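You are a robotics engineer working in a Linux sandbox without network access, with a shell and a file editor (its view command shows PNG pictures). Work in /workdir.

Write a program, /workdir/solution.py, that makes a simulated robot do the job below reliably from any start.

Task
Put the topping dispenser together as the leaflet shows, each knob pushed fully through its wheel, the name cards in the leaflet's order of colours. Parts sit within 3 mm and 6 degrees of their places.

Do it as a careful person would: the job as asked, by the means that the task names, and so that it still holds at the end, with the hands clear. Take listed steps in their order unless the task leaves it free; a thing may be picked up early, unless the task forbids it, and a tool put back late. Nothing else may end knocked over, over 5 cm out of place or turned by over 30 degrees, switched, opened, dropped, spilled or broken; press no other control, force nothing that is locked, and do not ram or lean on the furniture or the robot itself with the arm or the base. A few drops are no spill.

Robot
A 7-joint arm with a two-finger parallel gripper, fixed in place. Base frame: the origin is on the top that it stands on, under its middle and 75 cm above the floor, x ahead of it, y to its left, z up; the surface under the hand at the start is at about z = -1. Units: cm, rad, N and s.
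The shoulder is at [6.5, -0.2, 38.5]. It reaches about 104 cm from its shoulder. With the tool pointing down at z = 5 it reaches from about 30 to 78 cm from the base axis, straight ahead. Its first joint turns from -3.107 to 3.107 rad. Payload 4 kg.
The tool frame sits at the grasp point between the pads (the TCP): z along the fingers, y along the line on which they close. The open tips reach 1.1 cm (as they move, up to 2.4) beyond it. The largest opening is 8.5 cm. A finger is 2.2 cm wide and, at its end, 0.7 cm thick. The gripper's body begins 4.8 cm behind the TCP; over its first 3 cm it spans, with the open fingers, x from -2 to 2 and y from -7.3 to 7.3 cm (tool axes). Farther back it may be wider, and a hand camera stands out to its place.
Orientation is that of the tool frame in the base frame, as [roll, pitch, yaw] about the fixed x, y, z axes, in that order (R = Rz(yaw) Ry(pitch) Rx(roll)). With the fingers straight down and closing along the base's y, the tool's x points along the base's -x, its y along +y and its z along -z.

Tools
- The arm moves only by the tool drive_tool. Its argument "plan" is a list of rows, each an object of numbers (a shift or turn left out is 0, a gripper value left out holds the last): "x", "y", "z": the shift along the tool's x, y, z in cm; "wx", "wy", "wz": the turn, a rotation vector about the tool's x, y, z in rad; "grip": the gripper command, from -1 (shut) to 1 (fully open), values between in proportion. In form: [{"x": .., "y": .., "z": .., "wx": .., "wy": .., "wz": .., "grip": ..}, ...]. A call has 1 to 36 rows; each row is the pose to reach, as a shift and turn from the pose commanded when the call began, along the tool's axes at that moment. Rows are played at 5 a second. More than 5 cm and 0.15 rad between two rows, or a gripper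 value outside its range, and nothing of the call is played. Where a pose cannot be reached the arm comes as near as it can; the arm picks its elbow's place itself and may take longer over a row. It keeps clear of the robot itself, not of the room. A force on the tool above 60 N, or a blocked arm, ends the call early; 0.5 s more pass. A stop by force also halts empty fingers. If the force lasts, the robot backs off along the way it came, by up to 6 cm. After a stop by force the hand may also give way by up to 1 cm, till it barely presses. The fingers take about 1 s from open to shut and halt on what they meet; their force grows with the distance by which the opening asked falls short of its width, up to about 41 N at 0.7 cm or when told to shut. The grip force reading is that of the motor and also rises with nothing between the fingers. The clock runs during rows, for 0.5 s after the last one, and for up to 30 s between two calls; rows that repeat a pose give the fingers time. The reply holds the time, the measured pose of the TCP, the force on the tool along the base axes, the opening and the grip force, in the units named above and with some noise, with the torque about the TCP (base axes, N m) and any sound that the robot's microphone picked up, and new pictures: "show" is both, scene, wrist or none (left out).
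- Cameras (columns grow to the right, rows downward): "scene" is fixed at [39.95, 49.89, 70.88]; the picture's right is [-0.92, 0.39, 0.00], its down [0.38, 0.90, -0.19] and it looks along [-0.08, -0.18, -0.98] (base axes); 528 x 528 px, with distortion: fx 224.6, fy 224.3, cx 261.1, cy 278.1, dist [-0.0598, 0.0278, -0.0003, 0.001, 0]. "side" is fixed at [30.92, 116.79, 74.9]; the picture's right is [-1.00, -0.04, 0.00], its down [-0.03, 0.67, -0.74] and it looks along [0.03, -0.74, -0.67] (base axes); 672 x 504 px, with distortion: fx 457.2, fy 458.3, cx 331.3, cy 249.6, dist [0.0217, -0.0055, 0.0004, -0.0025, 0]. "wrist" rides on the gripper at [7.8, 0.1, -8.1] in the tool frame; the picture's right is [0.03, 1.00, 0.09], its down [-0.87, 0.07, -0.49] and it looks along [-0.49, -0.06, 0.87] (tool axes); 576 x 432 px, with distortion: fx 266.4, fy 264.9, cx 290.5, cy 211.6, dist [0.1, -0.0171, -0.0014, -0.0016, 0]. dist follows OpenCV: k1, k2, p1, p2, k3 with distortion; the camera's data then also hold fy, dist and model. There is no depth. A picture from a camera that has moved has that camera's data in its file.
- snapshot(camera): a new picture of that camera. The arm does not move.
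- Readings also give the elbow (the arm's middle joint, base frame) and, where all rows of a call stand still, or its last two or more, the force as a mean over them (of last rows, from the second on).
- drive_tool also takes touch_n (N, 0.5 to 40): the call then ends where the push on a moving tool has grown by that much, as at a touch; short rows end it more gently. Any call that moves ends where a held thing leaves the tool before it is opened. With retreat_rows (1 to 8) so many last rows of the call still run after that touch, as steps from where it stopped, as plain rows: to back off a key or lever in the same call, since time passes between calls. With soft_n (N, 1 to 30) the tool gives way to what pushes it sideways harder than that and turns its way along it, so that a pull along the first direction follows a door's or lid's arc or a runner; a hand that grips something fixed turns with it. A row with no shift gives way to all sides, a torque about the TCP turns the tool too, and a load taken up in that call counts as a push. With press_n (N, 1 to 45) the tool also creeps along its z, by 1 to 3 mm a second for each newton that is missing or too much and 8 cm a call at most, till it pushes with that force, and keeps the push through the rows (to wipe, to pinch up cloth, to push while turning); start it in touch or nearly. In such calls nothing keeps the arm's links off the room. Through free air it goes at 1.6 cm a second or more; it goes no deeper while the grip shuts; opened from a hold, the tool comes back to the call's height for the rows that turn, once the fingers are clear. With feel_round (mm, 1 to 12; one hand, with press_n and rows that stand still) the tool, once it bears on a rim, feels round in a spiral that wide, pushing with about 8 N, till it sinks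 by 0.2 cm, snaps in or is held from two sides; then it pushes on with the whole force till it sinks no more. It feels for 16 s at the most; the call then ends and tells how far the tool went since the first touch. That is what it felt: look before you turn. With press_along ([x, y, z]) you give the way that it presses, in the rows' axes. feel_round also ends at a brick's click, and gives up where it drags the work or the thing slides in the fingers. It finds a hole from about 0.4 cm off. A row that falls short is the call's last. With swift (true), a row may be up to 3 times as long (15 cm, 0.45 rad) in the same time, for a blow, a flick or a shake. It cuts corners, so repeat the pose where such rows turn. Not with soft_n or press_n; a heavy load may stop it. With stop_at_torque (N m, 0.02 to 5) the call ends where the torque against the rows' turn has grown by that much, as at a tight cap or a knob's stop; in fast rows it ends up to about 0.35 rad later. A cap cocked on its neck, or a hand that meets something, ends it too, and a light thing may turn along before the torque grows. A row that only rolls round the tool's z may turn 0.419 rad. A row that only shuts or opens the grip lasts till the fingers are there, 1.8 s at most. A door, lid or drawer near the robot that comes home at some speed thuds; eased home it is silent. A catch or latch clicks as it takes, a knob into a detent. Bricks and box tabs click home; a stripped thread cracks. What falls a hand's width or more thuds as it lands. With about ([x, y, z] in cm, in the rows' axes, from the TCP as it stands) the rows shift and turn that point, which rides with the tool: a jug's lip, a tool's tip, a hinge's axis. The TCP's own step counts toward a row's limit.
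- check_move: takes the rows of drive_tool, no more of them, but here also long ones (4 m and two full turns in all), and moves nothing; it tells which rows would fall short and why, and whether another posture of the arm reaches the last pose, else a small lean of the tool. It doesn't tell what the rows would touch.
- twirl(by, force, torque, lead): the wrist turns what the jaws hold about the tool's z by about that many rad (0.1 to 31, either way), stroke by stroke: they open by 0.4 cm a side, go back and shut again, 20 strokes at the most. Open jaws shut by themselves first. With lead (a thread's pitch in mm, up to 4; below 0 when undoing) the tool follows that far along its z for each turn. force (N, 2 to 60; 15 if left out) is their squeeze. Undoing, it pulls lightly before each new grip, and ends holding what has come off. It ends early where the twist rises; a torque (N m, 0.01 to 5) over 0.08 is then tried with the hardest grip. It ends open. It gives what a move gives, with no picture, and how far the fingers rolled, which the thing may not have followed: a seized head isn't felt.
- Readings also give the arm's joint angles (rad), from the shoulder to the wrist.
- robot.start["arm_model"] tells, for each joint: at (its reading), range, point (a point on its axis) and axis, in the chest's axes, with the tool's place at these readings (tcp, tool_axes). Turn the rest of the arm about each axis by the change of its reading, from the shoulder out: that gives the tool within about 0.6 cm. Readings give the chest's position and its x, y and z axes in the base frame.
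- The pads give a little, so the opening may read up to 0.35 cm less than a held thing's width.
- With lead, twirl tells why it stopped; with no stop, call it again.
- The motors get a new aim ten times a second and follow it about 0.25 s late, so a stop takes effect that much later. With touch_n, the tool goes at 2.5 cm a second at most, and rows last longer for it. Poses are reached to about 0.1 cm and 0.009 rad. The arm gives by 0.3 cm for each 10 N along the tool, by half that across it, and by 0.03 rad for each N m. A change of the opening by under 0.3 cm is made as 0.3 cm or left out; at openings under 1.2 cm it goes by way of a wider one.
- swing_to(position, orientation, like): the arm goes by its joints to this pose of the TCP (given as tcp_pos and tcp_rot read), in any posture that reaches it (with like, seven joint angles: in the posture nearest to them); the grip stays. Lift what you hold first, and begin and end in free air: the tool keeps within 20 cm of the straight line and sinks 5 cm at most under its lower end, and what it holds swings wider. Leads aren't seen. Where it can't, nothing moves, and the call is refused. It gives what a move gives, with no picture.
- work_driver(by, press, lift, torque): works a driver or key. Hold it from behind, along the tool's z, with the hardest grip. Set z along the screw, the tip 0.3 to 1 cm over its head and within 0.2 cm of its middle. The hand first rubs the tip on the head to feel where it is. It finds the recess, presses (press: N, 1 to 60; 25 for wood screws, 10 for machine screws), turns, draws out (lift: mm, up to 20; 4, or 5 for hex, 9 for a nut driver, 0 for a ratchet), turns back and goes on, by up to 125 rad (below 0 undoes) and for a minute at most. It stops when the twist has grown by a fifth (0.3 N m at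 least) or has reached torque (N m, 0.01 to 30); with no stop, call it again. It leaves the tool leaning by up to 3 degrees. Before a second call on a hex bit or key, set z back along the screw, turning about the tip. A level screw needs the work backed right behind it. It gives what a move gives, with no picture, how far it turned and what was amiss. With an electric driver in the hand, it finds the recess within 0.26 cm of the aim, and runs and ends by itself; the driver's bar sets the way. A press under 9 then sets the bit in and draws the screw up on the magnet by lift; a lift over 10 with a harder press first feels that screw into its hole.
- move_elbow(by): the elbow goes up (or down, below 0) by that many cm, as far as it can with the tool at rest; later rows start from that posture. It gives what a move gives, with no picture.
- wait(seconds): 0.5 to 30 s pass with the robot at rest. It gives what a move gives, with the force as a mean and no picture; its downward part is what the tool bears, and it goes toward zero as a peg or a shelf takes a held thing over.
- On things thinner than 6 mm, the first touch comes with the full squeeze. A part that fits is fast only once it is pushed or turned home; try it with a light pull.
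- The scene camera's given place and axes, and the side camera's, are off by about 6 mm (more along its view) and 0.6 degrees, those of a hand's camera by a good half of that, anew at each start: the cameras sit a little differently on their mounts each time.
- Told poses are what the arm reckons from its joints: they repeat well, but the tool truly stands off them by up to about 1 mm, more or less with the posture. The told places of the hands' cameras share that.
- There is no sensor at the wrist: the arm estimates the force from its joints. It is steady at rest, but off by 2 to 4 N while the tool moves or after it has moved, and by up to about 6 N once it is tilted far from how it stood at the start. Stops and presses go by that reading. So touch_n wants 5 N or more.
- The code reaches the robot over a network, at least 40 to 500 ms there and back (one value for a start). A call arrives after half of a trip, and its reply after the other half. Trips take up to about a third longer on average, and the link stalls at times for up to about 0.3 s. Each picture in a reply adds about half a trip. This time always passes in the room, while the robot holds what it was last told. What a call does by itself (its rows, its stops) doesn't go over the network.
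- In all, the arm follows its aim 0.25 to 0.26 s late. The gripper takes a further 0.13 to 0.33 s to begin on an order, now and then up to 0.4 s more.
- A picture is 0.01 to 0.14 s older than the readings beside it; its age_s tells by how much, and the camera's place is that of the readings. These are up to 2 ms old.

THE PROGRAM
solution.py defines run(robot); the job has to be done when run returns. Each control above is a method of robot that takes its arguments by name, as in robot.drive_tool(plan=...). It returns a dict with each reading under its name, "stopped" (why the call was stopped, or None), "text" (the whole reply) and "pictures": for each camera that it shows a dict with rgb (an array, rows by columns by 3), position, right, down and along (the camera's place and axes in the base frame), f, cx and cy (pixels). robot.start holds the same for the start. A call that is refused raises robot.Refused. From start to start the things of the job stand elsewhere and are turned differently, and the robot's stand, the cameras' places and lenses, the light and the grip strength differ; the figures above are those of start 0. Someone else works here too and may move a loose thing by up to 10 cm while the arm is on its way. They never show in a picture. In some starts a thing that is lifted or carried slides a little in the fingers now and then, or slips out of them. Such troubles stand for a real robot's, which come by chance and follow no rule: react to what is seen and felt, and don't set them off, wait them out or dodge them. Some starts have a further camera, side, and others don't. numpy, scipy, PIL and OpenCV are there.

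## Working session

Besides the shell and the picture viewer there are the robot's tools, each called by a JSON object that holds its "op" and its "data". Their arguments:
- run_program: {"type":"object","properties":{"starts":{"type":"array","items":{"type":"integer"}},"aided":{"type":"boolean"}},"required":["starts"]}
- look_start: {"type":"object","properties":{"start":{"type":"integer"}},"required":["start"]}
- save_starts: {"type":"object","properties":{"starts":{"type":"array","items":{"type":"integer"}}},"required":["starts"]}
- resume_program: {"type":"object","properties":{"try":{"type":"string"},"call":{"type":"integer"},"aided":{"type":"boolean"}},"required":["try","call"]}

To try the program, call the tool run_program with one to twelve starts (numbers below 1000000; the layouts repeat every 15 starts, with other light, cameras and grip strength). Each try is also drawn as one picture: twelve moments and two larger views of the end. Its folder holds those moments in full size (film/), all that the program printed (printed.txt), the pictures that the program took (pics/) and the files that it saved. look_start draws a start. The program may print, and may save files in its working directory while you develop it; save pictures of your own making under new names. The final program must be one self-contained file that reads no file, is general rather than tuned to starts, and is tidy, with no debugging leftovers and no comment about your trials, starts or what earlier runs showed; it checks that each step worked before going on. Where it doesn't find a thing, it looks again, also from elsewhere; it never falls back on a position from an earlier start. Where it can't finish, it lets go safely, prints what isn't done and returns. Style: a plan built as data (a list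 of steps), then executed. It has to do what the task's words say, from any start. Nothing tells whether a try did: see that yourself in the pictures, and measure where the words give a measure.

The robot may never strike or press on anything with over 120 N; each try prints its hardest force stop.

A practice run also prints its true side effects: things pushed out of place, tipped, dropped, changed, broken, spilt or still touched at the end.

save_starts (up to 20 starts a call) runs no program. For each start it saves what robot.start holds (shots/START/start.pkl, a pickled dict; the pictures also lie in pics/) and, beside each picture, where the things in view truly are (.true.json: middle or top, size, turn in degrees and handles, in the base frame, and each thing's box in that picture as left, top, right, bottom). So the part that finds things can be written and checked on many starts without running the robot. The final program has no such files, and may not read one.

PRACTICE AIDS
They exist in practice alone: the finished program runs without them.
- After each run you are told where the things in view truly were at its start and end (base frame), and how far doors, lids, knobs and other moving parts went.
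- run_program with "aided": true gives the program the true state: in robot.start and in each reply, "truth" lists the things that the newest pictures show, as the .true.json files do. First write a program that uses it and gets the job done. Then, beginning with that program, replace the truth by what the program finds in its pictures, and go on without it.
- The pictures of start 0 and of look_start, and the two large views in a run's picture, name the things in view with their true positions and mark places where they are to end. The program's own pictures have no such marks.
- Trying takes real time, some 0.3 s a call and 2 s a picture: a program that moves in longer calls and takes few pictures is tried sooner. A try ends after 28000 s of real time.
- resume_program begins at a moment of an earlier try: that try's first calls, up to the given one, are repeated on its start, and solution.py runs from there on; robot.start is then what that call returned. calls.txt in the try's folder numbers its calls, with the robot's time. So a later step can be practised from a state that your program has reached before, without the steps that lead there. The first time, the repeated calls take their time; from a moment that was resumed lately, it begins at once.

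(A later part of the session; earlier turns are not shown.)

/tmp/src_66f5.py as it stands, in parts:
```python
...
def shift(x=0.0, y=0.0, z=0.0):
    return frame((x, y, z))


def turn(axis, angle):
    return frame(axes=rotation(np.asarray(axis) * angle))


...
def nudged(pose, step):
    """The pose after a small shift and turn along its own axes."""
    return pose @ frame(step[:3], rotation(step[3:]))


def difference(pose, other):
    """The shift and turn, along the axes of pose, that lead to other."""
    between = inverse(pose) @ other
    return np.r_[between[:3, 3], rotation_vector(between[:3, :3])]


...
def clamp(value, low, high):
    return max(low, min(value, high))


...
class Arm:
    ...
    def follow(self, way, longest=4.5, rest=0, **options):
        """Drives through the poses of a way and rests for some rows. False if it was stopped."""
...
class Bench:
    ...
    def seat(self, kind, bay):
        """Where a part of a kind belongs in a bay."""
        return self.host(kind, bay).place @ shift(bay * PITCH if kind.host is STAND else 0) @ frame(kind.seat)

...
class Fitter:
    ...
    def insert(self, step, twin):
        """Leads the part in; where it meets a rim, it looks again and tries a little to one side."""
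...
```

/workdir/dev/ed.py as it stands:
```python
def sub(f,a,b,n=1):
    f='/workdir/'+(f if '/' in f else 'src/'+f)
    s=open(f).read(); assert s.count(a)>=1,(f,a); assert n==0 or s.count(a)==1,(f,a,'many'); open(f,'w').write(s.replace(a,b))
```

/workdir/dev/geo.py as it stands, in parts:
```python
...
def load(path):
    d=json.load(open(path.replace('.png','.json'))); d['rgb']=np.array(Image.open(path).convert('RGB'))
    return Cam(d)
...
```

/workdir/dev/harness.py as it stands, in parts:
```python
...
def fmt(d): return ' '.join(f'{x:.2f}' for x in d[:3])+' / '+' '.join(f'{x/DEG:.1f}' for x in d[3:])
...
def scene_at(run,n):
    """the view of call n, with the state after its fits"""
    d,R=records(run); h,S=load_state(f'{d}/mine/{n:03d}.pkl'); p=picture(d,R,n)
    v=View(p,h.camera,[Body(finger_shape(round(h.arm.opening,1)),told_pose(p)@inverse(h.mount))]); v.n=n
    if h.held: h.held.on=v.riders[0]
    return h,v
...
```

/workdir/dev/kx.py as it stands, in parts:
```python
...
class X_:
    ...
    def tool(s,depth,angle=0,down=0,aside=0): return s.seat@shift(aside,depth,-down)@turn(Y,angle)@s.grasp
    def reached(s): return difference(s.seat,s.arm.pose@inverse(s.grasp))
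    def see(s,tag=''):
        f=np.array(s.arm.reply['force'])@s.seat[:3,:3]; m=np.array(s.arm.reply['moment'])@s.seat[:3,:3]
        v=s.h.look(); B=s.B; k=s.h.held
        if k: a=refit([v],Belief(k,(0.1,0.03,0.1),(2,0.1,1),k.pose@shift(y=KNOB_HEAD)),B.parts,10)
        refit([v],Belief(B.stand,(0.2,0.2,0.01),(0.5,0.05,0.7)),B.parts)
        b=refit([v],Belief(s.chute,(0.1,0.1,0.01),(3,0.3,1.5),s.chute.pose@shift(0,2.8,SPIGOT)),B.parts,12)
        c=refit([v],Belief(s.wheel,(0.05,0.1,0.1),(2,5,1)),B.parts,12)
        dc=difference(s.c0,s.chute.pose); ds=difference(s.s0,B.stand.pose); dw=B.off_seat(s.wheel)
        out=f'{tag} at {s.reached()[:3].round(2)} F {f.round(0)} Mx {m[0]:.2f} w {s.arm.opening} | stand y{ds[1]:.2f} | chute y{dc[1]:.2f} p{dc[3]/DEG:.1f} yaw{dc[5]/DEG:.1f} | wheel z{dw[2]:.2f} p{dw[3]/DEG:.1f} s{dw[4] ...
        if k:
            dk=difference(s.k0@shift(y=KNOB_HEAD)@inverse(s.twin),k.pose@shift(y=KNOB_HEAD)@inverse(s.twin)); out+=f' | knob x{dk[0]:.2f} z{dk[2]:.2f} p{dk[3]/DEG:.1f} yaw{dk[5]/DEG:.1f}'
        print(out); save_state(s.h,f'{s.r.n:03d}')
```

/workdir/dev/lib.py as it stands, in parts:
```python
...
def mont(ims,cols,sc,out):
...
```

{"op": "resume_program", "data": {"try": "032_start44", "call": 258}}

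```text
start 44: the program ran to its end; ended at 649 s after 8 calls; force stops 0; side effects: td knob1 is still touched; picture: runs/034_start44/film.png
truly, at the start (base frame, cm): topping dispenser stand middle [22.5, 20.6, 4.0], turned 105.0 degrees; crumb catcher middle [39.7, 18.6, 0.5], turned 100.0 degrees; granola name card middle [27.1, 50.2, 1.8], turned -82.0 degrees; wheel chute middle [11.9, 46.4, 3.0], turned 108.0 degrees; portion wheel middle [14.1, 54.2, 1.8], turned 97.0 degrees; dispenser knob middle [33.2, 50.3, 2.0], turned 111.0 degrees; topping hopper middle [48.6, -19.6, 5.5], turned 109.0 degrees; hopper lid middle [46.5, -4.9, 1.4], turned 106.0 degrees; raisins name card middle [26.1, 57.7, 1.8], turned 96.0 degrees; wheel chute middle [32.5, 39.8, 3.0], turned 45.0 degrees; portion wheel middle [8.8, 64.8, 1.8], turned 58.0 degrees; dispenser knob middle [32.7, 58.6, 2.0], turned 98.0 degrees; topping hopper middle [32.0, -18.2, 5.5], turned 105.0 degrees; hopper lid middle [33.2, -3.4, 1.4], turned 81.0 degrees; almonds name card middle [25.1, 65.2, 1.8], turned -82.0 degrees; wheel chute middle [46.3, 44.1, 3.0], turned 91.0 degrees
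truly, at the end (base frame, cm): topping dispenser stand middle [22.5, 20.6, 4.0], turned 105.0 degrees; crumb catcher middle [23.6, 20.9, 1.1], turned 105.0 degrees; granola name card middle [27.0, 50.3, 1.8], turned -83.0 degrees; wheel chute middle [23.8, 10.1, 10.0], turned 105.0 degrees; dispenser knob middle [25.3, 10.5, 11.8], turned 105.0 degrees; topping hopper middle [48.6, -19.6, 5.5], turned 109.0 degrees; hopper lid middle [46.5, -4.9, 1.4], turned 106.0 degrees; raisins name card middle [26.1, 57.7, 1.8], turned 96.0 degrees; wheel chute middle [23.4, 41.9, 2.5], turned -78.0 degrees; portion wheel middle [20.0, 19.9, 12.5], turned 106.0 degrees; dispenser knob middle [25.4, 21.3, 13.4], turned 104.0 degrees; topping hopper middle [32.0, -18.2, 5.5], turned 105.0 degrees; hopper lid middle [33.2, -3.4, 1.4], turned 81.0 degrees; almonds name card middle [25.1, 65.3, 1.8], turned -83.0 degrees; wheel chute middle [20.6, 20.0, 10.8], turned 105.0 degrees; portion wheel middle [47.1, 58.4, 1.8], turned 70.0 degrees
g0.09 at [ 0.02 -4.89 -0.07] F [ 2. -2.  1.] Mx -0.05 w 1.91 | stand y0.01 | chute y-0.07 p-2.2 yaw0.4 | wheel z-0.31 p1.0 s-4 | knob x0.00 z0.02 p2.5 yaw0.6
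g0.09 at [ 0.07 -4.53 -0.01] F [ 1. -2.  1.] Mx -0.35 w 1.91 | stand y-0.00 | chute y-0.17 p-6.2 yaw0.5 | wheel z-0.35 p3.4 s-5 | knob x0.03 z0.05 p3.3 yaw0.6
g0.00 at [ 0.03 -4.15 -0.05] F [ 1. -1.  0.] Mx -0.20 w 1.91 | stand y0.00 | chute y-0.25 p-10.5 yaw0.5 | wheel z-0.54 p7.5 s-10 | knob x0.05 z0.07 p4.0 yaw0.7
g-0.02 at [ 0.07 -3.87 -0.02] F [ 1. -3.  1.] Mx -0.11 w 1.91 | stand y-0.00 | chute y-0.34 p-16.0 yaw0.5 | wheel z-0.85 p12.3 s-17 | knob x0.07 z0.10 p4.2 yaw0.9
```

```bash
cd /workdir/dev; cat > /workdir/solution.py <<'E'
import sys
sys.path.insert(0,'/workdir/dev')
from kx import *
def run(robot):
  x=X_(robot,'032_start44',258,0); strokes=STROKES*22*DEG
  try:
    aim=x.reached()[1]; x.see('0')
    for feed in (0.1,0.15,0.15,0.15,0,0.15,0.15,0,0.15,0.15,0,0,0.2,0.2,0,-0.3,0,0.3,0.3,0):
        aims = np.linspace(aim,aim+feed,len(STROKES)); aim+=feed
        x.arm.follow([x.tool(a, s, 0.2) for a, s in zip(aims, strokes)],rest=3)
        x.see(f'a{aim:.2f}')
        if difference(x.c0,x.chute.pose)[3]<-9*DEG: break
  except Exception as e: print(traceback.format_exc()[-100:])
E
sed -i 's/ Mx {m\[0\]:.2f} w {s.arm.opening}//; s/ stand y/ st /' kx.py
```

```text
(no output)
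```

{"op": "resume_program", "data": {"try": "032_start44", "call": 258}}

```text
start 44: the program ran to its end; ended at 748 s after 41 calls; force stops 0; side effects: td knob1 is still touched; picture: runs/035_start44/film.png
truly, at the start (base frame, cm): topping dispenser stand middle [22.5, 20.6, 4.0], turned 105.0 degrees; crumb catcher middle [39.7, 18.6, 0.5], turned 100.0 degrees; granola name card middle [27.1, 50.2, 1.8], turned -82.0 degrees; wheel chute middle [11.9, 46.4, 3.0], turned 108.0 degrees; portion wheel middle [14.1, 54.2, 1.8], turned 97.0 degrees; dispenser knob middle [33.2, 50.3, 2.0], turned 111.0 degrees; topping hopper middle [48.6, -19.6, 5.5], turned 109.0 degrees; hopper lid middle [46.5, -4.9, 1.4], turned 106.0 degrees; raisins name card middle [26.1, 57.7, 1.8], turned 96.0 degrees; wheel chute middle [32.5, 39.8, 3.0], turned 45.0 degrees; portion wheel middle [8.8, 64.8, 1.8], turned 58.0 degrees; dispenser knob middle [32.7, 58.6, 2.0], turned 98.0 degrees; topping hopper middle [32.0, -18.2, 5.5], turned 105.0 degrees; hopper lid middle [33.2, -3.4, 1.4], turned 81.0 degrees; almonds name card middle [25.1, 65.2, 1.8], turned -82.0 degrees; wheel chute middle [46.3, 44.1, 3.0], turned 91.0 degrees
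truly, at the end (base frame, cm): topping dispenser stand middle [22.5, 20.6, 4.0], turned 105.0 degrees; crumb catcher middle [23.6, 20.9, 1.1], turned 105.0 degrees; granola name card middle [27.0, 50.3, 1.8], turned -83.0 degrees; wheel chute middle [23.8, 10.1, 10.0], turned 105.0 degrees; dispenser knob middle [25.3, 10.4, 11.8], turned 105.0 degrees; topping hopper middle [48.6, -19.6, 5.5], turned 109.0 degrees; hopper lid middle [46.5, -4.9, 1.4], turned 106.0 degrees; raisins name card middle [26.1, 57.7, 1.8], turned 96.0 degrees; wheel chute middle [23.4, 41.9, 2.5], turned -78.0 degrees; portion wheel middle [20.9, 20.1, 12.3], turned 102.0 degrees; dispenser knob middle [25.8, 21.3, 11.9], turned 105.0 degrees; topping hopper middle [32.0, -18.2, 5.5], turned 105.0 degrees; hopper lid middle [33.2, -3.4, 1.4], turned 81.0 degrees; almonds name card middle [25.1, 65.3, 1.8], turned -83.0 degrees; wheel chute middle [21.0, 20.1, 10.3], turned 105.0 degrees; portion wheel middle [47.1, 58.4, 1.8], turned 70.0 degrees
05 p3.5 yaw0.7
a-4.90 at [ 0.   -4.79 -0.21] F [ 2. -0.  0.] | st 0.03 | chute y-0.07 p-2.3 yaw0.1 | wheel z-0.07 p0.8 s14 | knob x0.07 z0.08 p4.0 yaw0.6
a-4.75 at [ 0.01 -4.65 -0.23] F [ 3. -0. -0.] | st 0.00 | chute y-0.10 p-2.4 yaw-0.3 | wheel z-0.11 p0.6 s14 | knob x0.09 z0.10 p4.3 yaw0.5
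a-4.75 at [-0.   -4.65 -0.28] F [ 2. -0. -1.] | st 0.03 | chute y-0.12 p-0.1 yaw0.6 | wheel z0.06 p0.2 s17 | knob x0.11 z0.12 p4.4 yaw0.5
a-4.60 at [-0.02 -4.53 -0.24] F [ 1.  1. -1.] | st 0.03 | chute y-0.08 p-1.0 yaw0.4 | wheel z0.12 p1.1 s17 | knob x0.13 z0.15 p4.5 yaw0.4
a-4.45 at [ 0.01 -4.37 -0.25] F [-1.  0. -0.] | st -0.01 | chute y-0.11 p-2.7 yaw-0.1 | wheel z0.17 p2.3 s17 | knob x0.16 z0.17 p4.8 yaw0.4
a-4.45 at [ 0.07 -4.36 -0.23] F [1. 0. 0.] | st 0.01 | chute y-0.00 p-2.0 yaw0.3 | wheel z-0.02 p0.1 s16 | knob x0.17 z0.19 p5.2 yaw0.5
a-4.30 at [ 0.05 -4.21 -0.23] F [ 1. -1. -1.] | st 0.02 | chute y-0.09 p-2.9 yaw0.3 | wheel z0.09 p0.1 s9 | knob x0.18 z0.20 p5.4 yaw0.5
a-4.15 at [ 0.02 -4.11 -0.19] F [ 2.  1. -0.] | st 0.01 | chute y-0.08 p-2.6 yaw0.6 | wheel z0.12 p1.3 s2 | knob x0.18 z0.21 p5.3 yaw0.7
a-4.15 at [ 0.01 -4.06 -0.24] F [ 1.  1. -1.] | st -0.01 | chute y-0.05 p-2.1 yaw0.5 | wheel z0.12 p0.7 s-3 | knob x0.19 z0.21 p5.4 yaw0.7
a-4.15 at [ 0.02 -4.09 -0.22] F [ 1.  1. -2.] | st -0.00 | chute y-0.03 p-1.8 yaw0.5 | wheel z0.21 p2.0 s-4 | knob x0.19 z0.22 p5.3 yaw0.8
a-3.95 at [ 0.01 -3.88 -0.21] F [-1. -0. -1.] | st 0.02 | chute y-0.11 p-3.9 yaw0.6 | wheel z0.17 p3.6 s-3 | knob x0.20 z0.23 p5.4 yaw0.9
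a-3.75 at [ 0.01 -3.7  -0.17] F [-1. -1.  0.] | st -0.00 | chute y-0.13 p-4.4 yaw0.6 | wheel z0.12 p2.7 s1 | knob x0.20 z0.23 p5.7 yaw0.9
a-3.75 at [-0.03 -3.69 -0.24] F [ 0. -0. -0.] | st 0.00 | chute y-0.12 p-3.9 yaw0.6 | wheel z0.12 p3.2 s2 | knob x0.20 z0.22 p5.6 yaw0.9
a-4.05 at [-0.04 -3.95 -0.24] F [ 2.  1. -1.] | st 0.02 | chute y-0.15 p-1.8 yaw0.5 | wheel z0.15 p2.9 s-1 | knob x0.21 z0.23 p5.6 yaw1.3
a-4.05 at [-0.02 -3.98 -0.24] F [ 1.  4. -1.] | st 0.01 | chute y-0.17 p-1.7 yaw0.6 | wheel z0.23 p4.1 s1 | knob x0.22 z0.24 p5.2 yaw1.5
a-3.75 at [ 0.05 -3.66 -0.22] F [ 1. -1.  1.] | st 0.00 | chute y-0.11 p-3.9 yaw0.6 | wheel z0.16 p6.0 s3 | knob x0.22 z0.23 p5.4 yaw1.2
a-3.45 at [ 0.01 -3.5  -0.17] F [ 2. -3. -1.] | st -0.01 | chute y-0.13 p-4.5 yaw0.6 | wheel z0.18 p5.7 s-1 | knob x0.23 z0.25 p5.6 yaw1.4
a-3.45 at [ 0.   -3.42 -0.16] F [ 0. -1.  0.] | st 0.02 | chute y-0.13 p-4.7 yaw0.6 | wheel z0.22 p5.3 s-0 | knob x0.23 z0.24 p6.0 yaw1.3
```

```bash
cd /workdir/dev; head -4 ../runs/035_start44/printed.txt; python - <<'E'
from harness import *
run='035_start44'; ims=[]
for n in (259,261,263,267,281,299):
    h,v=scene_at(run,n)
    im=v.rgb[170:340,0:340]
    ims.append((255*(cv2.resize(im,None,fx=2,fy=2,interpolation=cv2.INTER_CUBIC)/255.)**0.7).astype(np.uint8))
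mont(ims,2,1,'a.png')
E
ls ../runs | head -30 | tr '\n' ' '
```

```text
0 at [ 0.03 -5.3   0.05] F [ 1. -1.  1.] | st 0.03 | chute y-0.02 p-0.1 yaw0.5 | wheel z-0.19 p-1.2 s9 | knob x0.00 z-0.01 p-0.2 yaw0.1
a-5.20 at [-0.01 -5.08 -0.22] F [ 0.  1. -0.] | st 0.01 | chute y-0.06 p-1.5 yaw-0.2 | wheel z-0.12 p0.7 s12 | knob x-0.00 z0.02 p2.7 yaw0.8
a-5.05 at [ 0.01 -4.96 -0.21] F [ 1.  1. -0.] | st 0.00 | chute y-0.04 p-1.8 yaw-0.3 | wheel z-0.09 p0.8 s14 | knob x0.04 z0.05 p3.5 yaw0.7
a-4.90 at [ 0.   -4.79 -0.21] F [ 2. -0.  0.] | st 0.03 | chute y-0.07 p-2.3 yaw0.1 | wheel z-0.07 p0.8 s14 | knob x0.07 z0.08 p4.0 yaw0.6
002_start2 003_start0 004_start7 006_start14 007_start14 008_start14 009_start15 009_start16 009_start17 009_start18 010_start0 010_start1 010_start2 010_start3 010_start4 010_start5 010_start6 010_start7 011_start0 011_start1 011_start4 011_start5 011_start8 011_start9 012_start10 012_start12 012_start7 013_start12 013_start7 014_start7 
```

View /workdir/v/a.png

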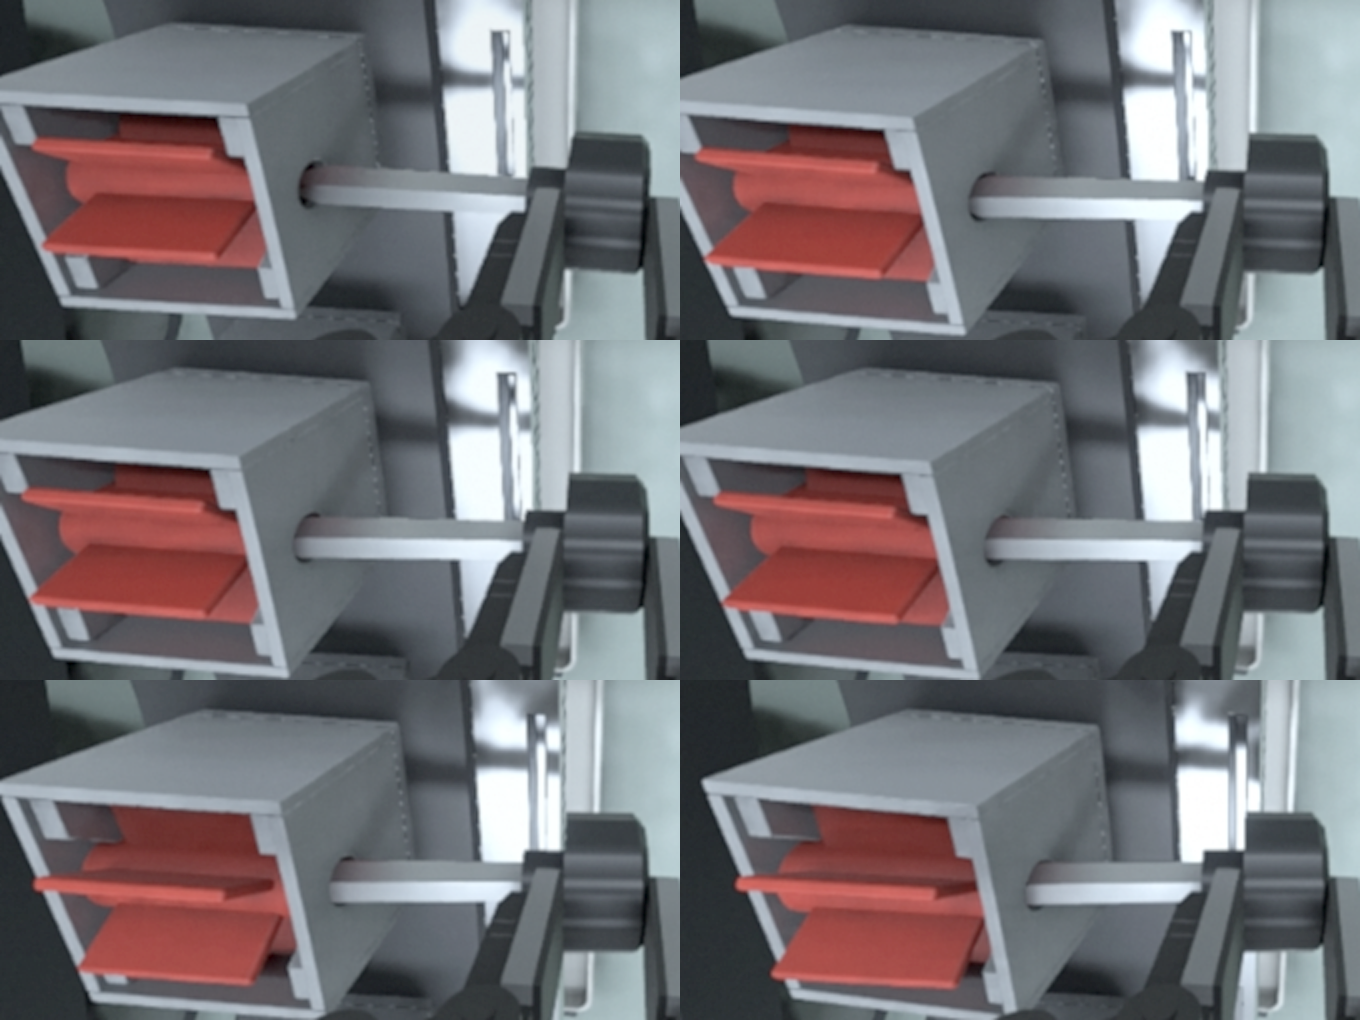

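```bash
cd /workdir/runs; for r in 01[3-9]_start7 02[0-8]_start7; do echo "== $r $(ls $r | tr '\n' ' ' | cut -c1-90) $(wc -l < $r/printed.txt)"; done; ls /workdir/dev
```

```text
== 013_start7 calls.txt film film.png log.txt mine pics printed.txt rec.pkl solution.py  1
== 014_start7 calls.txt film film.png log.txt mine pics printed.txt rec.pkl solution.py  9
== 015_start7 calls.txt film film.png log.txt mine pics printed.txt rec.pkl solution.py  0
== 016_start7 calls.txt film film.png log.txt mine pics printed.txt rec.pkl solution.py  0
== 017_start7 calls.txt film film.png log.txt mine pics printed.txt rec.pkl solution.py  0
== 018_start7 calls.txt film film.png log.txt mine pics printed.txt rec.pkl solution.py  0
== 019_start7 calls.txt film film.png log.txt mine pics printed.txt rec.pkl solution.py  0
== 020_start7 calls.txt film film.png log.txt mine pics printed.txt rec.pkl solution.py  0
== 021_start7 calls.txt film film.png log.txt mine pics printed.txt rec.pkl solution.py  0
== 022_start7 calls.txt film film.png log.txt mine pics printed.txt rec.pkl solution.py  0
== 023_start7 calls.txt film film.png log.txt mine pics printed.txt rec.pkl solution.py  0
== 024_start7 calls.txt film film.png log.txt mine pics printed.txt rec.pkl solution.py  0
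== 025_start7 calls.txt film film.png log.txt mine pics printed.txt rec.pkl solution.py  0
== 026_start7 calls.txt film film.png log.txt mine pics printed.txt rec.pkl solution.py  6
== 027_start7 calls.txt film film.png log.txt mine pics printed.txt rec.pkl solution.py  16
== 028_start7 calls.txt film film.png log.txt mine pics printed.txt rec.pkl solution.py  1
__pycache__
ag.py
ba.py
dry.py
dryr.py
e1.py
e2.py
e3.py
e4.py
e5.py
e6.py
e7.py
ed.py
full.py
geo.py
harness.py
hb.py
kin.py
kx.py
lg.sh
lib.py
ln.sh
m1.py
m2.py
m3.py
m4.py
mk.py
mont.py
mv.py
pfit.py
res.py
slides.py
t1.py
t10.py
t11.py
t12.py
t13.py
t14.py
t15.py
t2.py
t20.py
t21.py
t22.py
t23.py
t24.py
t3.py
t30.py
t31.py
t32.py
t33.py
t34.py
t35.py
t36.py
t37.py
t38.py
t39.py
t4.py
t40.py
t41.py
t42.py
t43.py
t44.py
t45.py
t46.py
t47.py
t48.py
t49.py
t5.py
t6.py
t7.py
t8.py
t9.py
topv.py
x007.npy
```

```bash
cd /workdir/runs; wc -l 01[5-9]_start7/solution.py 02[0-8]_start7/solution.py | tr '\n' ' '; for r in 019 021 023; do echo "== $r"; tail -n +4 ${r}_start7/solution.py | cut -c1-200 | head -16; done; wc -l ../dev/e[1-7].py
```

```text
   14 015_start7/solution.py    17 016_start7/solution.py    15 017_start7/solution.py    16 018_start7/solution.py    22 019_start7/solution.py    25 020_start7/solution.py    11 021_start7/solution.py    14 022_start7/solution.py    24 023_start7/solution.py    14 024_start7/solution.py    10 025_start7/solution.py    18 026_start7/solution.py    18 027_start7/solution.py    11 028_start7/solution.py   229 total == 019
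def run(robot):
  r=Proxy(robot,195); h,S=load_state('/workdir/runs/013_start7/mine/195.pkl',r); r.hand=h; F=Fitter(h); arm=h.arm; step=Step(KNOB,-1); st=h.bench.stand
  tw=min(KNOB.twins,key=lambda t:apart(F.tool_for(step,t),arm.pose)[1]); A=h.bench.stand.pose[:3,:3]; ch=h.bench.host(KNOB,-1); wh=h.bench.fitted(WHEEL,-1); c0,w0=ch.pose,wh.pose
  seat=h.bench.seat(KNOB,-1); k=h.held; k0=k.pose
  def tool(y,ph,z=-0.08): return seat@shift(0,y,z)@turn(Y,ph*DEG)@tw@inverse(k.pose)
  y=-5.7+0.8; arm.follow([tool(y,0,0.03)],0.15,rest=3); adv=0.35; last=-5.1
  phs=[7.5*x for x in (1,2,3,4,4,3,2,1,0,-1,-2,-3,-4,-4,-3,-2,-1,0)]
  for c in range(24):
    arm.follow([tool(y+adv*(i+1)/len(phs),p) for i,p in enumerate(phs)],1,rest=2); y+=adv; f=np.array(arm.reply.get('mean force',arm.reply['force']))@A
    lag=(arm.aim-arm.pose)[:3,3]@A[:,1]
    v=h.look(); h.held.on=v.riders[0]; P=h.bench.parts+[h.held]
    for p,b in ((k,Belief(k,0.1,2)),(ch,Belief(ch,0.1,2.5)),(wh,Belief(wh,0.1,(1,10,1)))):
        seek([v],b,P); a=fit([(v,p)],[b],P)
    e=difference(seat,k.place@inverse(tw))
    print(r.n,f.round(1),round(lag,2),fmt(e),'|',fmt(difference(k0,k.pose)),'|',fmt(difference(c0,ch.pose)),'|',round(difference(w0,wh.pose)[4]/DEG),file=r.log)
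    y=e[1]+lag; adv=min(clamp(0.27-lag+0.8*(e[1]-last),-0.1,0.5),0.45-y)
== 021
def run(robot):
  r=Proxy(robot,204); h,S=load_state('/workdir/runs/013_start7/mine/195.pkl',r); r.hand=h; arm=h.arm
  A=h.bench.stand.pose[:3,:3]; arm.note(robot.start)
  arm.follow([moved(arm.pose,-0.3*A[:,1])],rest=2); arm.follow([moved(arm.aim,8*Z)],0.4,rest=2); h.look()
  arm.follow([moved(arm.aim,-22*A[:,1]-6*Z)],1,rest=2); p=arm.aim
  for a in (30,60,85):
    arm.follow([frame(p[:3,3],rotation(-A[:,0]*a*DEG)@p[:3,:3])],rest=10); h.look()
  p=arm.aim; arm.follow([moved(p,4*Z),p]*5,rest=10); h.look()
== 023
def run(robot):
  r=Proxy(robot,183); h,S=load_state('/workdir/runs/013_start7/mine/step7.pkl',r); r.hand=h; F=Fitter(h); arm=h.arm; step=Step(KNOB,-1); st=h.bench.stand
  instrument(r); KNOB.grasps=pinches(KNOB_HEAD*Y,X,3.24,4.8,1.15,[0],turns(Y,36)); KNOB.wobble=0.3
  for p in h.bench.of(KNOB): p.pose=frame(p.pose[:3,3])@turn(Z,heading(p.pose))
  t=F.choose(step); F.take(t.part,t.grasp); F.bring(step,t.twin); tw=t.twin
  A=st.pose[:3,:3]; ch=h.bench.host(KNOB,-1); wh=h.bench.fitted(WHEEL,-1); c0,w0,s0=ch.pose,wh.pose,st.pose
  seat=h.bench.seat(KNOB,-1); k=h.held; k0=k.pose
  def tool(y,ph,z): return seat@shift(0,y,z)@turn(Y,ph*DEG)@tw@inverse(k0)
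  y=-5.7+0.4; arm.follow([tool(y,0,0.03)],0.15,rest=3); z=-0.05; lag=0
  phs=[7.5*x for x in (1,2,3,3,2,1,0,-1,-2,-3,-3,-2,-1,0)]
  for c in range(28):
    adv=clamp(0.75-lag,0,0.3)
    arm.follow([tool(y+adv*(i+1)/len(phs),p,z) for i,p in enumerate(phs)],1,rest=2); y+=adv; f=np.array(arm.reply.get('mean force',arm.reply['force']))@A
    e3=(arm.aim-arm.pose)[:3,3]@A; lag=e3[1]; z=-0.45*max(lag,0.2)
    v=h.look(); h.held.on=v.riders[0]; P=h.bench.parts+[h.held]
    for p,b in ((k,Belief(k,0.1,2)),(st,Belief(st,0.1,0.5)),(ch,Belief(ch,0.1,2.5)),(wh,Belief(wh,0.1,(1,10,1)))):
  175 ../dev/e1.py
  159 ../dev/e2.py
   77 ../dev/e3.py
   23 ../dev/e4.py
   43 ../dev/e5.py
   60 ../dev/e6.py
   68 ../dev/e7.py
  605 total
```

```bash
cd /workdir/runs; for r in 023 019; do echo "== $r"; grep -v "^\[" ${r}_start7/log.txt | sed 's/0\.\([0-9]\)/.\1/g; s/  */ /g' | awk 'NR%2==1' | cut -c1-170 | head -14; done; tail -3 023_start7/solution.py | cut -c1-260;  for r in 020 022; do echo "== $r"; tail -n +6 ${r}_start7/solution.py | cut -c1-180 | head -9;  grep -v "^\[" ${r}_start7/log.txt | sed 's/0\.\([0-9]\)/.\1/g; s/  */ /g' | awk 'NR%2==1' | cut -c1-150 | head -10; done
```

```text
== 023
X 198 [ .1 -1.1 .9] [ .07 -.04] -5.07 -5.12 | -.01 -.03 .03 / .4 -.1 -.0 | .00 .00 .00 / .0 .0 .0 | .4 0
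X 202 [-1.8 -1.6 .7] [ .09 -.03] -4.49 -4.46 | -.01 .03 .09 / 2.0 -.3 -.0 | .00 .01 .02 / -1.2 .0 -.0 | .5 0
X 206 [-.4 -4.5 2.5] [ .22 -.08] -4.02 -3.97 | -.01 .04 .15 / 3.0 -.4 .1 | -.08 .06 .05 / -3.3 -1.6 -2.1 | .1 0
X 210 [-.7 -5.9 3.4] [ .3 -.17] -3.50 -3.43 | -.01 .04 .18 / 3.8 -.6 .1 | -.12 .12 .12 / -6.4 -2.1 -3.1 | -.1 -1
X 214 [-.9 -7.5 3.9] [ .44 -.16] -3.04 -3.02 | -.00 .03 .24 / 4.9 -1.0 .1 | -.13 .17 .17 / -8.7 -1.7 -3.2 | -.5 -6
X 218 [ 3.3 -8.7 .4] [ .58 -.23] -2.70 -2.75 | .01 -.00 .34 / 5.8 -1.6 -.3 | -.05 .21 .23 / -11.0 -.6 -.5 | -.7 9
X 222 [ 1.3 -8.9 .8] [ .63 -.22] -2.45 -2.60 | -.02 -.13 .38 / 6.3 -2.4 -.1 | -.09 .23 .25 / -11.9 -.5 -1.0 | -.9 7
X 226 [ 3. -9.4 1.4] [ .61 -.22] -2.23 -2.50 | .01 -.26 .46 / 6.4 -3.0 -.4 | -.09 .25 .27 / -12.8 -.1 -.9 | -.9 6
X 230 [ 1.2 -1.2 1.5] [ .61 -.23] -1.93 -2.35 | .03 -.42 .53 / 6.1 -3.0 -.4 | -.13 .28 .29 / -13.9 -.7 -1.3 | -1.2 2
X 234 [ 1.1 -9.3 2.4] [ .59 -.21] -1.62 -2.23 | .03 -.62 .61 / 5.9 -3.0 -.7 | -.13 .30 .32 / -14.9 -.7 -.9 | -1.4 3
X 238 [ 1.9 -6.9 2.3] [ .53 -.2 ] -1.20 -2.11 | .02 -.91 .70 / 4.4 -3.2 -.8 | -.15 .33 .35 / -16.5 -1.6 -.8 | -1.5 8
X 242 [-.5 .3 -.8] [-.01 .03] -.14 -1.05 | .01 -.91 .71 / 2.9 -4.2 .3 | -.15 .33 .34 / -16.4 -1.6 -.8 | -2.1 -2
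X 246 [ .4 .1 -1.6] [ .05 -.03] .40 -.40 | -.00 -.84 .79 / 2.5 -4.7 .4 | -.21 .34 .35 / -17.1 -5.7 .2 | -2.5 -1
X 250 [ .8 1. -1. ] [-.02 -.04] 1.06 .21 | .00 -.85 .76 / 4.9 -5.0 .4 | -.23 .34 .35 / -17.5 -6.4 .5 | -3.0 -11
== 019
198 [-.2 -2. .5] .1 .02 -4.57 .06 / .5 -.2 .1 | .01 .06 .00 / .6 -.1 .3 | .03 .03 .02 / -.4 .0 -.2 | 12
202 [-.4 -5.1 2.4] .3 .09 -3.95 .10 / .7 -.4 .3 | .05 .07 -.02 / 1.8 -.5 1.1 | .09 .05 .02 / -.9 .0 -.4 | 19
206 [-.6 -5.1 3.3] .24 .04 -3.48 .13 / -.6 -.3 -1.0 | .04 .15 .02 / 1.8 -.7 .4 | .09 .06 -.01 / -1.0 -.1 -.4 | 17
210 [-.2 -5.5 2.7] .26 .09 -3.21 .09 / -.1 -.3 -.1 | .06 .05 .00 / 2.5 -1.0 .9 | .10 .09 .00 / -.8 -.1 -.5 | 8
214 [-.1 -4.4 2.9] .22 .11 -2.83 .10 / -.1 -.5 -.2 | .07 .11 .00 / 2.7 -1.1 .8 | .11 .10 .01 / -1.1 -.1 -.5 | 8
218 [ .4 -4.5 3.7] .27 .09 -2.47 .13 / -.3 -.2 -.3 | .04 .14 .04 / 2.9 -.9 .7 | .12 .10 .01 / -1.1 -.1 -.5 | 8
222 [-1.6 -5.8 5.2] .26 .05 -2.18 .10 / .2 -.4 .2 | .06 .10 .02 / 3.8 -.9 1.5 | .11 .11 .00 / -1.2 -.2 -.6 | 15
226 [-1.1 -4.3 2.2] .25 .04 -1.88 .12 / .3 -.4 -.2 | .08 .12 .01 / 4.6 -1.1 1.5 | .10 .10 .03 / -1.6 -.2 -.6 | 14
230 [-1.2 -4. 3.3] .26 .07 -1.61 .07 / -.1 -.0 .2 | .11 .12 -.03 / 4.8 -1.0 2.1 | .11 .10 .05 / -1.7 -.2 -.7 | 17
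234 [-2.6 -3.1 3.4] .28 .10 -1.38 .06 / -.2 -.2 .2 | .14 .12 -.08 / 5.0 -.8 2.4 | .13 .10 .06 / -2.1 -.2 -.8 | 17
238 [-1.3 -4.8 4.4] .27 .08 -1.22 .04 / -.3 -.2 .3 | .17 .12 -.12 / 5.3 -.6 2.8 | .09 .08 .06 / -2.1 -.3 -1.5 | 14
242 [-3.5 -4. .6] .25 .07 -.95 .06 / -.6 -.2 .4 | .17 .13 -.19 / 5.2 -.4 3.8 | .10 .10 .12 / -2.9 .0 -1.8 | 17
    print('X',r.n,f.round(1),e3[1:].round(2),f'{y-lag:.2f} {e[1]:.2f}','|',fmt(difference(k0,k.pose)),'|',fmt(difference(c0,ch.pose)),'|',round(difference(s0,st.pose)[3]/DEG,1),round(difference(w0,wh.pose)[4]/DEG),file=r.log)
    if adv<0.08: break
  arm.follow([tool(y-lag,0,0)],rest=2); arm.set_opening(4.2); arm.follow([backed(arm.aim,1.5),backed(arm.aim,7)],1,rest=1); h.look()
== 020
  tw=min(KNOB.twins,key=lambda t:apart(F.tool_for(step,t),arm.pose)[1]); A=h.bench.stand.pose[:3,:3]; ch=h.bench.host(KNOB,-1); wh=h.bench.fitted(WHEEL,-1); c0,w0=ch.pose,wh.pose
  seat=h.bench.seat(KNOB,-1); k=h.held; C=ch.place; s0=st.pose
  arm.note(robot.start); arm.aim=moved(arm.pose,0.27*A[:,1]-0.2*Z)
  arm.follow([moved(arm.pose,-0.1*A[:,1]-0.08*Z)],rest=2); arm.set_opening(2.6); k.pose=arm.pose@k.pose; k.on=None; h.held=None; h.bench.parts.append(k); k.ride(st)
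  arm.follow([backed(arm.aim,1.5),backed(arm.aim,4)],1,rest=1)
  def tool(w,th,dy=0,dz=0):
    return C@shift(0,-2.5+dy,6.6+dz)@turn(X,th)@POINTING_DOWN@side@shift(0,sg*w/2,0.4-tip_reach(w))
  side=min(turns(Z,2),key=lambda s:apart(C@POINTING_DOWN@s,arm.pose)[1]); sg=side[0,0]
  def rep(tag):
208 free 2.58 .0 [ .7 -.6 -.4] [-.06 -7.29 1.04] -.47 -3.36 .29 / -4.2 -1.3 -2.5 | .14 -.08 .02 / 3.9 1.0 -.1 | -7
214 down 7.71 2.0 [1.2 1.8 4.3] [ .06 -2.13 7.58] -.39 -3.98 .21 / -1.8 .0 -3.4 | .33 .01 .25 / 5.4 -1.0 -2.4 | 2
218 6.9 7.18 9.9 [ 4.4 4. 21.1] [ .29 -2.13 7.36] -.37 -3.78 .42 / -5.1 -.0 -4.7 | .06 .21 .51 / 1.1 -.8 -.5 | 19
222 6.2 6.38 8.5 [ 8.2 5.8 18.4] [ .43 -2.11 7.26] -.38 -3.74 .49 / -4.8 1.5 -4.4 | .02 .21 .49 / 1.3 -.7 -.6 | 7
226 5.5 5.66 7.6 [ 8.7 2.7 19.6] [ .51 -2.16 7.19] -.36 -3.57 .46 / -3.9 3.2 -4.4 | .01 .22 .52 / 1.7 -.8 -.6 | 9
230 4.8 4.98 5.4 [1.8 2.6 16.9] [ .47 -2.18 7.14] -.30 -3.24 .39 / -4.2 4.5 -3.4 | .02 .22 .54 / 1.7 -.8 -.7 | 12
234 4.1 4.26 5.5 [ 9. 1.9 13.5] [ .47 -2.18 7.06] -.27 -2.88 .31 / -4.6 5.5 -3.7 | .00 .22 .52 / 1.5 -.8 -.7 | 9
238 3.4 3.57 4.6 [11.2 2.6 12.4] [ .46 -2.17 7.02] -.17 -2.21 .17 / -4.7 6.4 -2.9 | .00 .22 .52 / 9.9 -1.1 -.6 | 10
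242 2.7 2.81 4.8 [ 9.1 2.9 14.2] [ .47 -2.12 7.02] -.17 -2.18 .17 / -4.0 6.7 -2.4 | .02 .19 .49 / 9.8 -.9 -.6 | 11
== 022
  instrument(r)
  t=F.choose(step); F.take(t.part,t.grasp); F.bring(step,t.twin); tw=t.twin
  A=st.pose[:3,:3]; ch=h.bench.host(KNOB,-1); c0=ch.pose; t0=F.tool_for(step,tw,0); k=h.held
  for dz in (0.05,0.15,-0.05):
   for d in (-0.3,0.4,0.6,0.8,1.0,1.4,2.0,-0.3):
    t=moved(t0,d*A[:,1]+dz*Z); arm.follow([t],0.1,rest=3); f=np.array(arm.reply.get('mean force',arm.reply['force']))@A
    v=h.look(); k.on=v.riders[0]; P=h.bench.parts+[k]; e=(arm.pose-t)[:3,3]@A
    b=Belief(ch,0.1,2.5); seek([v],b,P); fit([(v,ch)],[b],P)
    print('X',r.n,dz,d,f.round(1),e.round(2),fmt(difference(c0,ch.pose)),file=r.log)
X 138 .05 -.3 [ .3 .2 -1.2] [ .01 0. -0. ] .00 -.03 -.01 / -.0 .1 .0
X 142 .05 .6 [-1.2 -.7 -1.4] [-.03 .01 .04] .02 .02 .04 / -.8 .1 -.1
X 146 .05 1.0 [-1. -5.6 1.3] [-.01 -.32 .19] .05 .00 .06 / -1.9 .0 -.2
X 150 .05 2.0 [ -2. -11.1 6.9] [ .01 -.91 .47] .07 -.02 .23 / -5.4 -.1 -.0
X 154 .15 -.3 [-0. 3.8 -1.8] [-0. .03 -.07] .17 -.02 .36 / -.3 .8 -3.5
X 158 .15 .6 [ .1 1.3 -1.5] [-.01 0. .01] .00 .04 .14 / 1.2 .5 -.2
X 162 .15 1.0 [-1.2 -3.1 -.3] [-.03 -.15 .14] .02 .02 .08 / -1.9 .2 -.1
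X 166 .15 2.0 [ -3.1 -10. 6.2] [ .01 -.76 .41] .09 -.03 .23 / -5.6 -.1 -.1
X 170 -.05 -.3 [-.5 2.2 .8] [-.03 .06 .03] .11 -.01 .27 / -1.3 .5 -.9
X 174 -.05 .6 [1.2 .5 1.5] [-.03 .01 .03] .03 -.04 .10 / 1.9 .0 -.2
```

```bash
cd /workdir/dev; python - <<'E'
import json,glob
t=json.load(open(glob.glob('/workdir/shots/7/pics/*wrist*.true.json')[0]))
print([x for x in t['things'] if 'chute' in x['name'] or 'knob' in x['name']][:2])
E
cat > /workdir/solution.py <<'E'
import sys
sys.path.insert(0,'/workdir/dev')
from kx import *
def run(robot):
  x=X_(robot,'032_start44',258,0); strokes=STROKES*22*DEG
  try:
    aim=x.reached()[1]; x.see('0')
    for feed in (0.2,0.2,0.2,0.2,0.2,0):
        aims = np.linspace(aim,aim+feed,len(STROKES)); aim+=feed
        x.arm.follow([x.tool(a, s, 0.0) for a, s in zip(aims, strokes)],rest=3)
        x.see(f'a{aim:.2f}')
    for ph in (0,15,-15):
      x.arm.follow([x.tool(aim,ph*DEG)],rest=2)
      for d in (0.4,0):
        x.arm.follow([x.tool(aim+d,ph*DEG)],0.05,rest=3); x.see(f'ph{ph} {d}')
  except Exception as e: print(traceback.format_exc()[-100:])
E
python - <<'E'
from ed import *
sub('dev/kx.py',"        if k: a=","        s.chute.pose=nudged(s.c0,difference(s.c0,s.chute.pose)*0.7)\n        if k: k.pose=nudged(s.k0,difference(s.k0,k.pose)*0.6); a=")
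sub('dev/kx.py',"(0.1,0.1,0.01),(3,0.3,1.5)","(0.1,0.1,0.05),(3,1,1.5)")
sub('dev/kx.py',"chute y{dc[1]:.2f} p{dc[3]/DEG:.1f} yaw{dc[5]/DEG:.1f}","ch {fmt(dc)}")
sub('dev/kx.py',"print(out);","print(out.replace('0.','.').replace('  ',' ').replace('wheel','wh').replace('knob','kn').replace('yaw','y'));")
E
```

```text
[{'name': 'wheel chute', 'centre': [51.6, 49.6, 2.5], 'size': [5.6, 5.6, 6.6], 'yaw': 91.0, 'tilt': 0, 'foot_top_z': [-0.8, 5.8], 'box': [309, 308, 344, 353]}, {'name': 'dispenser knob', 'centre': [39.6, 39.0, 1.4], 'size': [3.3, 8.7, 3.3], 'yaw': 106.0, 'tilt': 0, 'foot_top_z': [-0.2, 3.1], 'box': [254, 257, 281, 301]}]
```

{"op": "resume_program", "data": {"try": "032_start44", "call": 258}}

```text
start 44: the program ran to its end; ended at 683 s after 28 calls; force stops 0; side effects: td knob1 is still touched; picture: runs/036_start44/film.png
truly, at the start (base frame, cm): topping dispenser stand middle [22.5, 20.6, 4.0], turned 105.0 degrees; crumb catcher middle [39.7, 18.6, 0.5], turned 100.0 degrees; granola name card middle [27.1, 50.2, 1.8], turned -82.0 degrees; wheel chute middle [11.9, 46.4, 3.0], turned 108.0 degrees; portion wheel middle [14.1, 54.2, 1.8], turned 97.0 degrees; dispenser knob middle [33.2, 50.3, 2.0], turned 111.0 degrees; topping hopper middle [48.6, -19.6, 5.5], turned 109.0 degrees; hopper lid middle [46.5, -4.9, 1.4], turned 106.0 degrees; raisins name card middle [26.1, 57.7, 1.8], turned 96.0 degrees; wheel chute middle [32.5, 39.8, 3.0], turned 45.0 degrees; portion wheel middle [8.8, 64.8, 1.8], turned 58.0 degrees; dispenser knob middle [32.7, 58.6, 2.0], turned 98.0 degrees; topping hopper middle [32.0, -18.2, 5.5], turned 105.0 degrees; hopper lid middle [33.2, -3.4, 1.4], turned 81.0 degrees; almonds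 name card middle [25.1, 65.2, 1.8], turned -82.0 degrees; wheel chute middle [46.3, 44.1, 3.0], turned 91.0 degrees
truly, at the end (base frame, cm): topping dispenser stand middle [22.5, 20.6, 4.0], turned 105.0 degrees; crumb catcher middle [23.6, 20.9, 1.1], turned 105.0 degrees; granola name card middle [27.0, 50.3, 1.8], turned -83.0 degrees; wheel chute middle [23.8, 10.1, 10.0], turned 105.0 degrees; dispenser knob middle [25.3, 10.5, 11.8], turned 105.0 degrees; topping hopper middle [48.6, -19.6, 5.5], turned 109.0 degrees; hopper lid middle [46.5, -4.9, 1.4], turned 106.0 degrees; raisins name card middle [26.1, 57.7, 1.8], turned 96.0 degrees; wheel chute middle [23.4, 41.9, 2.5], turned -78.0 degrees; portion wheel middle [20.9, 20.0, 12.0], turned 128.0 degrees; dispenser knob middle [26.5, 21.5, 11.9], turned 104.0 degrees; topping hopper middle [32.0, -18.2, 5.5], turned 105.0 degrees; hopper lid middle [33.2, -3.4, 1.4], turned 81.0 degrees; almonds name card middle [25.1, 65.3, 1.8], turned -83.0 degrees; wheel chute middle [21.1, 20.1, 10.2], turned 105.0 degrees; portion wheel middle [47.1, 58.4, 1.8], turned 70.0 degrees
0 at [ .03 -5.3  .05] F [ 1. -1. 1.] | st .04 | ch -.03 -.01 -.00 / -.1 .1 .5 | wh z-.18 p-1.1 s8 | kn x-.00 z-.01 p-.2 y.1
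a-5.10 at [ .02 -5.  . ] F [ . -. .] | st .02 | ch -.09 -.05 .08 / -1.6 .1 .4 | wh z-.12 p.8 s13 | kn x-.01 z.00 p1.7 y.5
a-4.90 at [ .02 -4.86 -.06] F [1. 1. .] | st -.00 | ch -.10 -.05 .08 / -1.7 .1 .3 | wh z-.09 p.8 s13 | kn x-.03 z.05 p1.9 y.4
a-4.70 at [ .04 -4.6  .01] F [ 3. . -1.] | st .01 | ch -.11 -.06 .12 / -2.0 .4 .1 | wh z-.02 p.2 s3 | kn x-.03 z.08 p1.9 y.3
a-4.50 at [-.  -4.39 -.03] F [ 3. . -1.] | st -.01 | ch -.09 -.10 .14 / -3.0 .1 -.1 | wh z.07 p.8 s1 | kn x-.01 z.10 p2.1 y.2
a-4.30 at [ .  -4.2 -.01] F [ 2. -1. 1.] | st -.00 | ch -.10 -.10 .19 / -3.7 .4 .4 | wh z-.01 p.4 s14 | kn x-.01 z.10 p2.7 y.2
a-4.30 at [-.03 -4.25 -.07] F [ 1. 1. -1.] | st .00 | ch -.10 -.08 .14 / -2.6 .1 .5 | wh z.21 p-.8 s7 | kn x.00 z.11 p2.7 y.2
ph0 .4 at [ .01 -4.06 .07] F [ . -3. 2.] | st .03 | ch -.09 -.14 .26 / -5.3 .1 .5 | wh z.08 p1.9 s5 | kn x.00 z.11 p2.7 y.2
ph0 0 at [-.03 -4.15 -.02] F [ 1. 2. -1.] | st -.00 | ch -.09 -.14 .22 / -4.3 -.2 .2 | wh z.14 p.7 s8 | kn x.01 z.11 p2.8 y.3
ph15 .4 at [ .01 -4.12 .11] F [ 2. -5. 2.] | st -.01 | ch .03 -.12 .25 / -4.9 .1 .5 | wh z.09 p-1.2 s5 | kn x.00 z.08 p2.5 y.6
ph15 0 at [ .01 -4.16 .04] F [ 2. -1. .] | st -.00 | ch .03 -.11 .20 / -4.2 .1 .5 | wh z.02 p-1.1 s3 | kn x-.01 z.07 p2.5 y.7
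ph-15 .4 at [ .03 -4.14 .03] F [ 1. -4. 1.] | st .00 | ch -.06 -.10 .20 / -3.8 -.2 .4 | wh z.02 p-1.8 s6 | kn x-.01 z.09 p2.4 y.5
ph-15 0 at [ .04 -4.18 -.03] F [ 2. -. .] | st -.01 | ch -.06 -.10 .18 / -3.5 -.0 .4 | wh z.13 p-3.0 s17 | kn x-.01 z.09 p2.5 y.4
```

```bash
cd /workdir/dev; cat > /workdir/solution.py <<'E'
import sys
sys.path.insert(0,'/workdir/dev')
from kx import *
def run(robot):
  x=X_(robot,'032_start44',258,0); strokes=STROKES*22*DEG
  def tool(depth,angle,down,pitch): return x.seat@shift(0,depth,-down)@turn(Y,angle)@shift(y=KNOB_HEAD)@turn(X,-pitch)@shift(y=-KNOB_HEAD)@x.grasp
  try:
    depth,give,pitch=x.reached()[1],0.0,2*DEG
    for k in range(22):
        aims = depth + np.linspace(give, min(give + 0.3, 0.6), len(STROKES))
        x.arm.follow([tool(a, s, 0.05 + 0.45 * max(give,0),pitch) for a, s in zip(aims, strokes)],rest=3)
        depth=x.reached()[1]; give=aims[-1]-depth; x.see(f'g{give:.2f}')
        pitch=clamp(x.dk[3]+0.5*DEG,0,9*DEG)
        if depth>0: break
  except Exception as e: print(traceback.format_exc()[-100:])
E
python - <<'E'
from ed import *
sub('dev/kx.py',"dk=difference(s.k0@","dk=s.dk=difference(s.k0@")
sub('dev/kx.py',"ch {fmt(dc)}","ch z{dc[2]:.2f} p{dc[3]/DEG:.1f}")
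sub('dev/kx.py',"at {s.reached()[:3].round(2)}","at {s.reached()[1]:.2f}")
E
```

```text
(no output)
```

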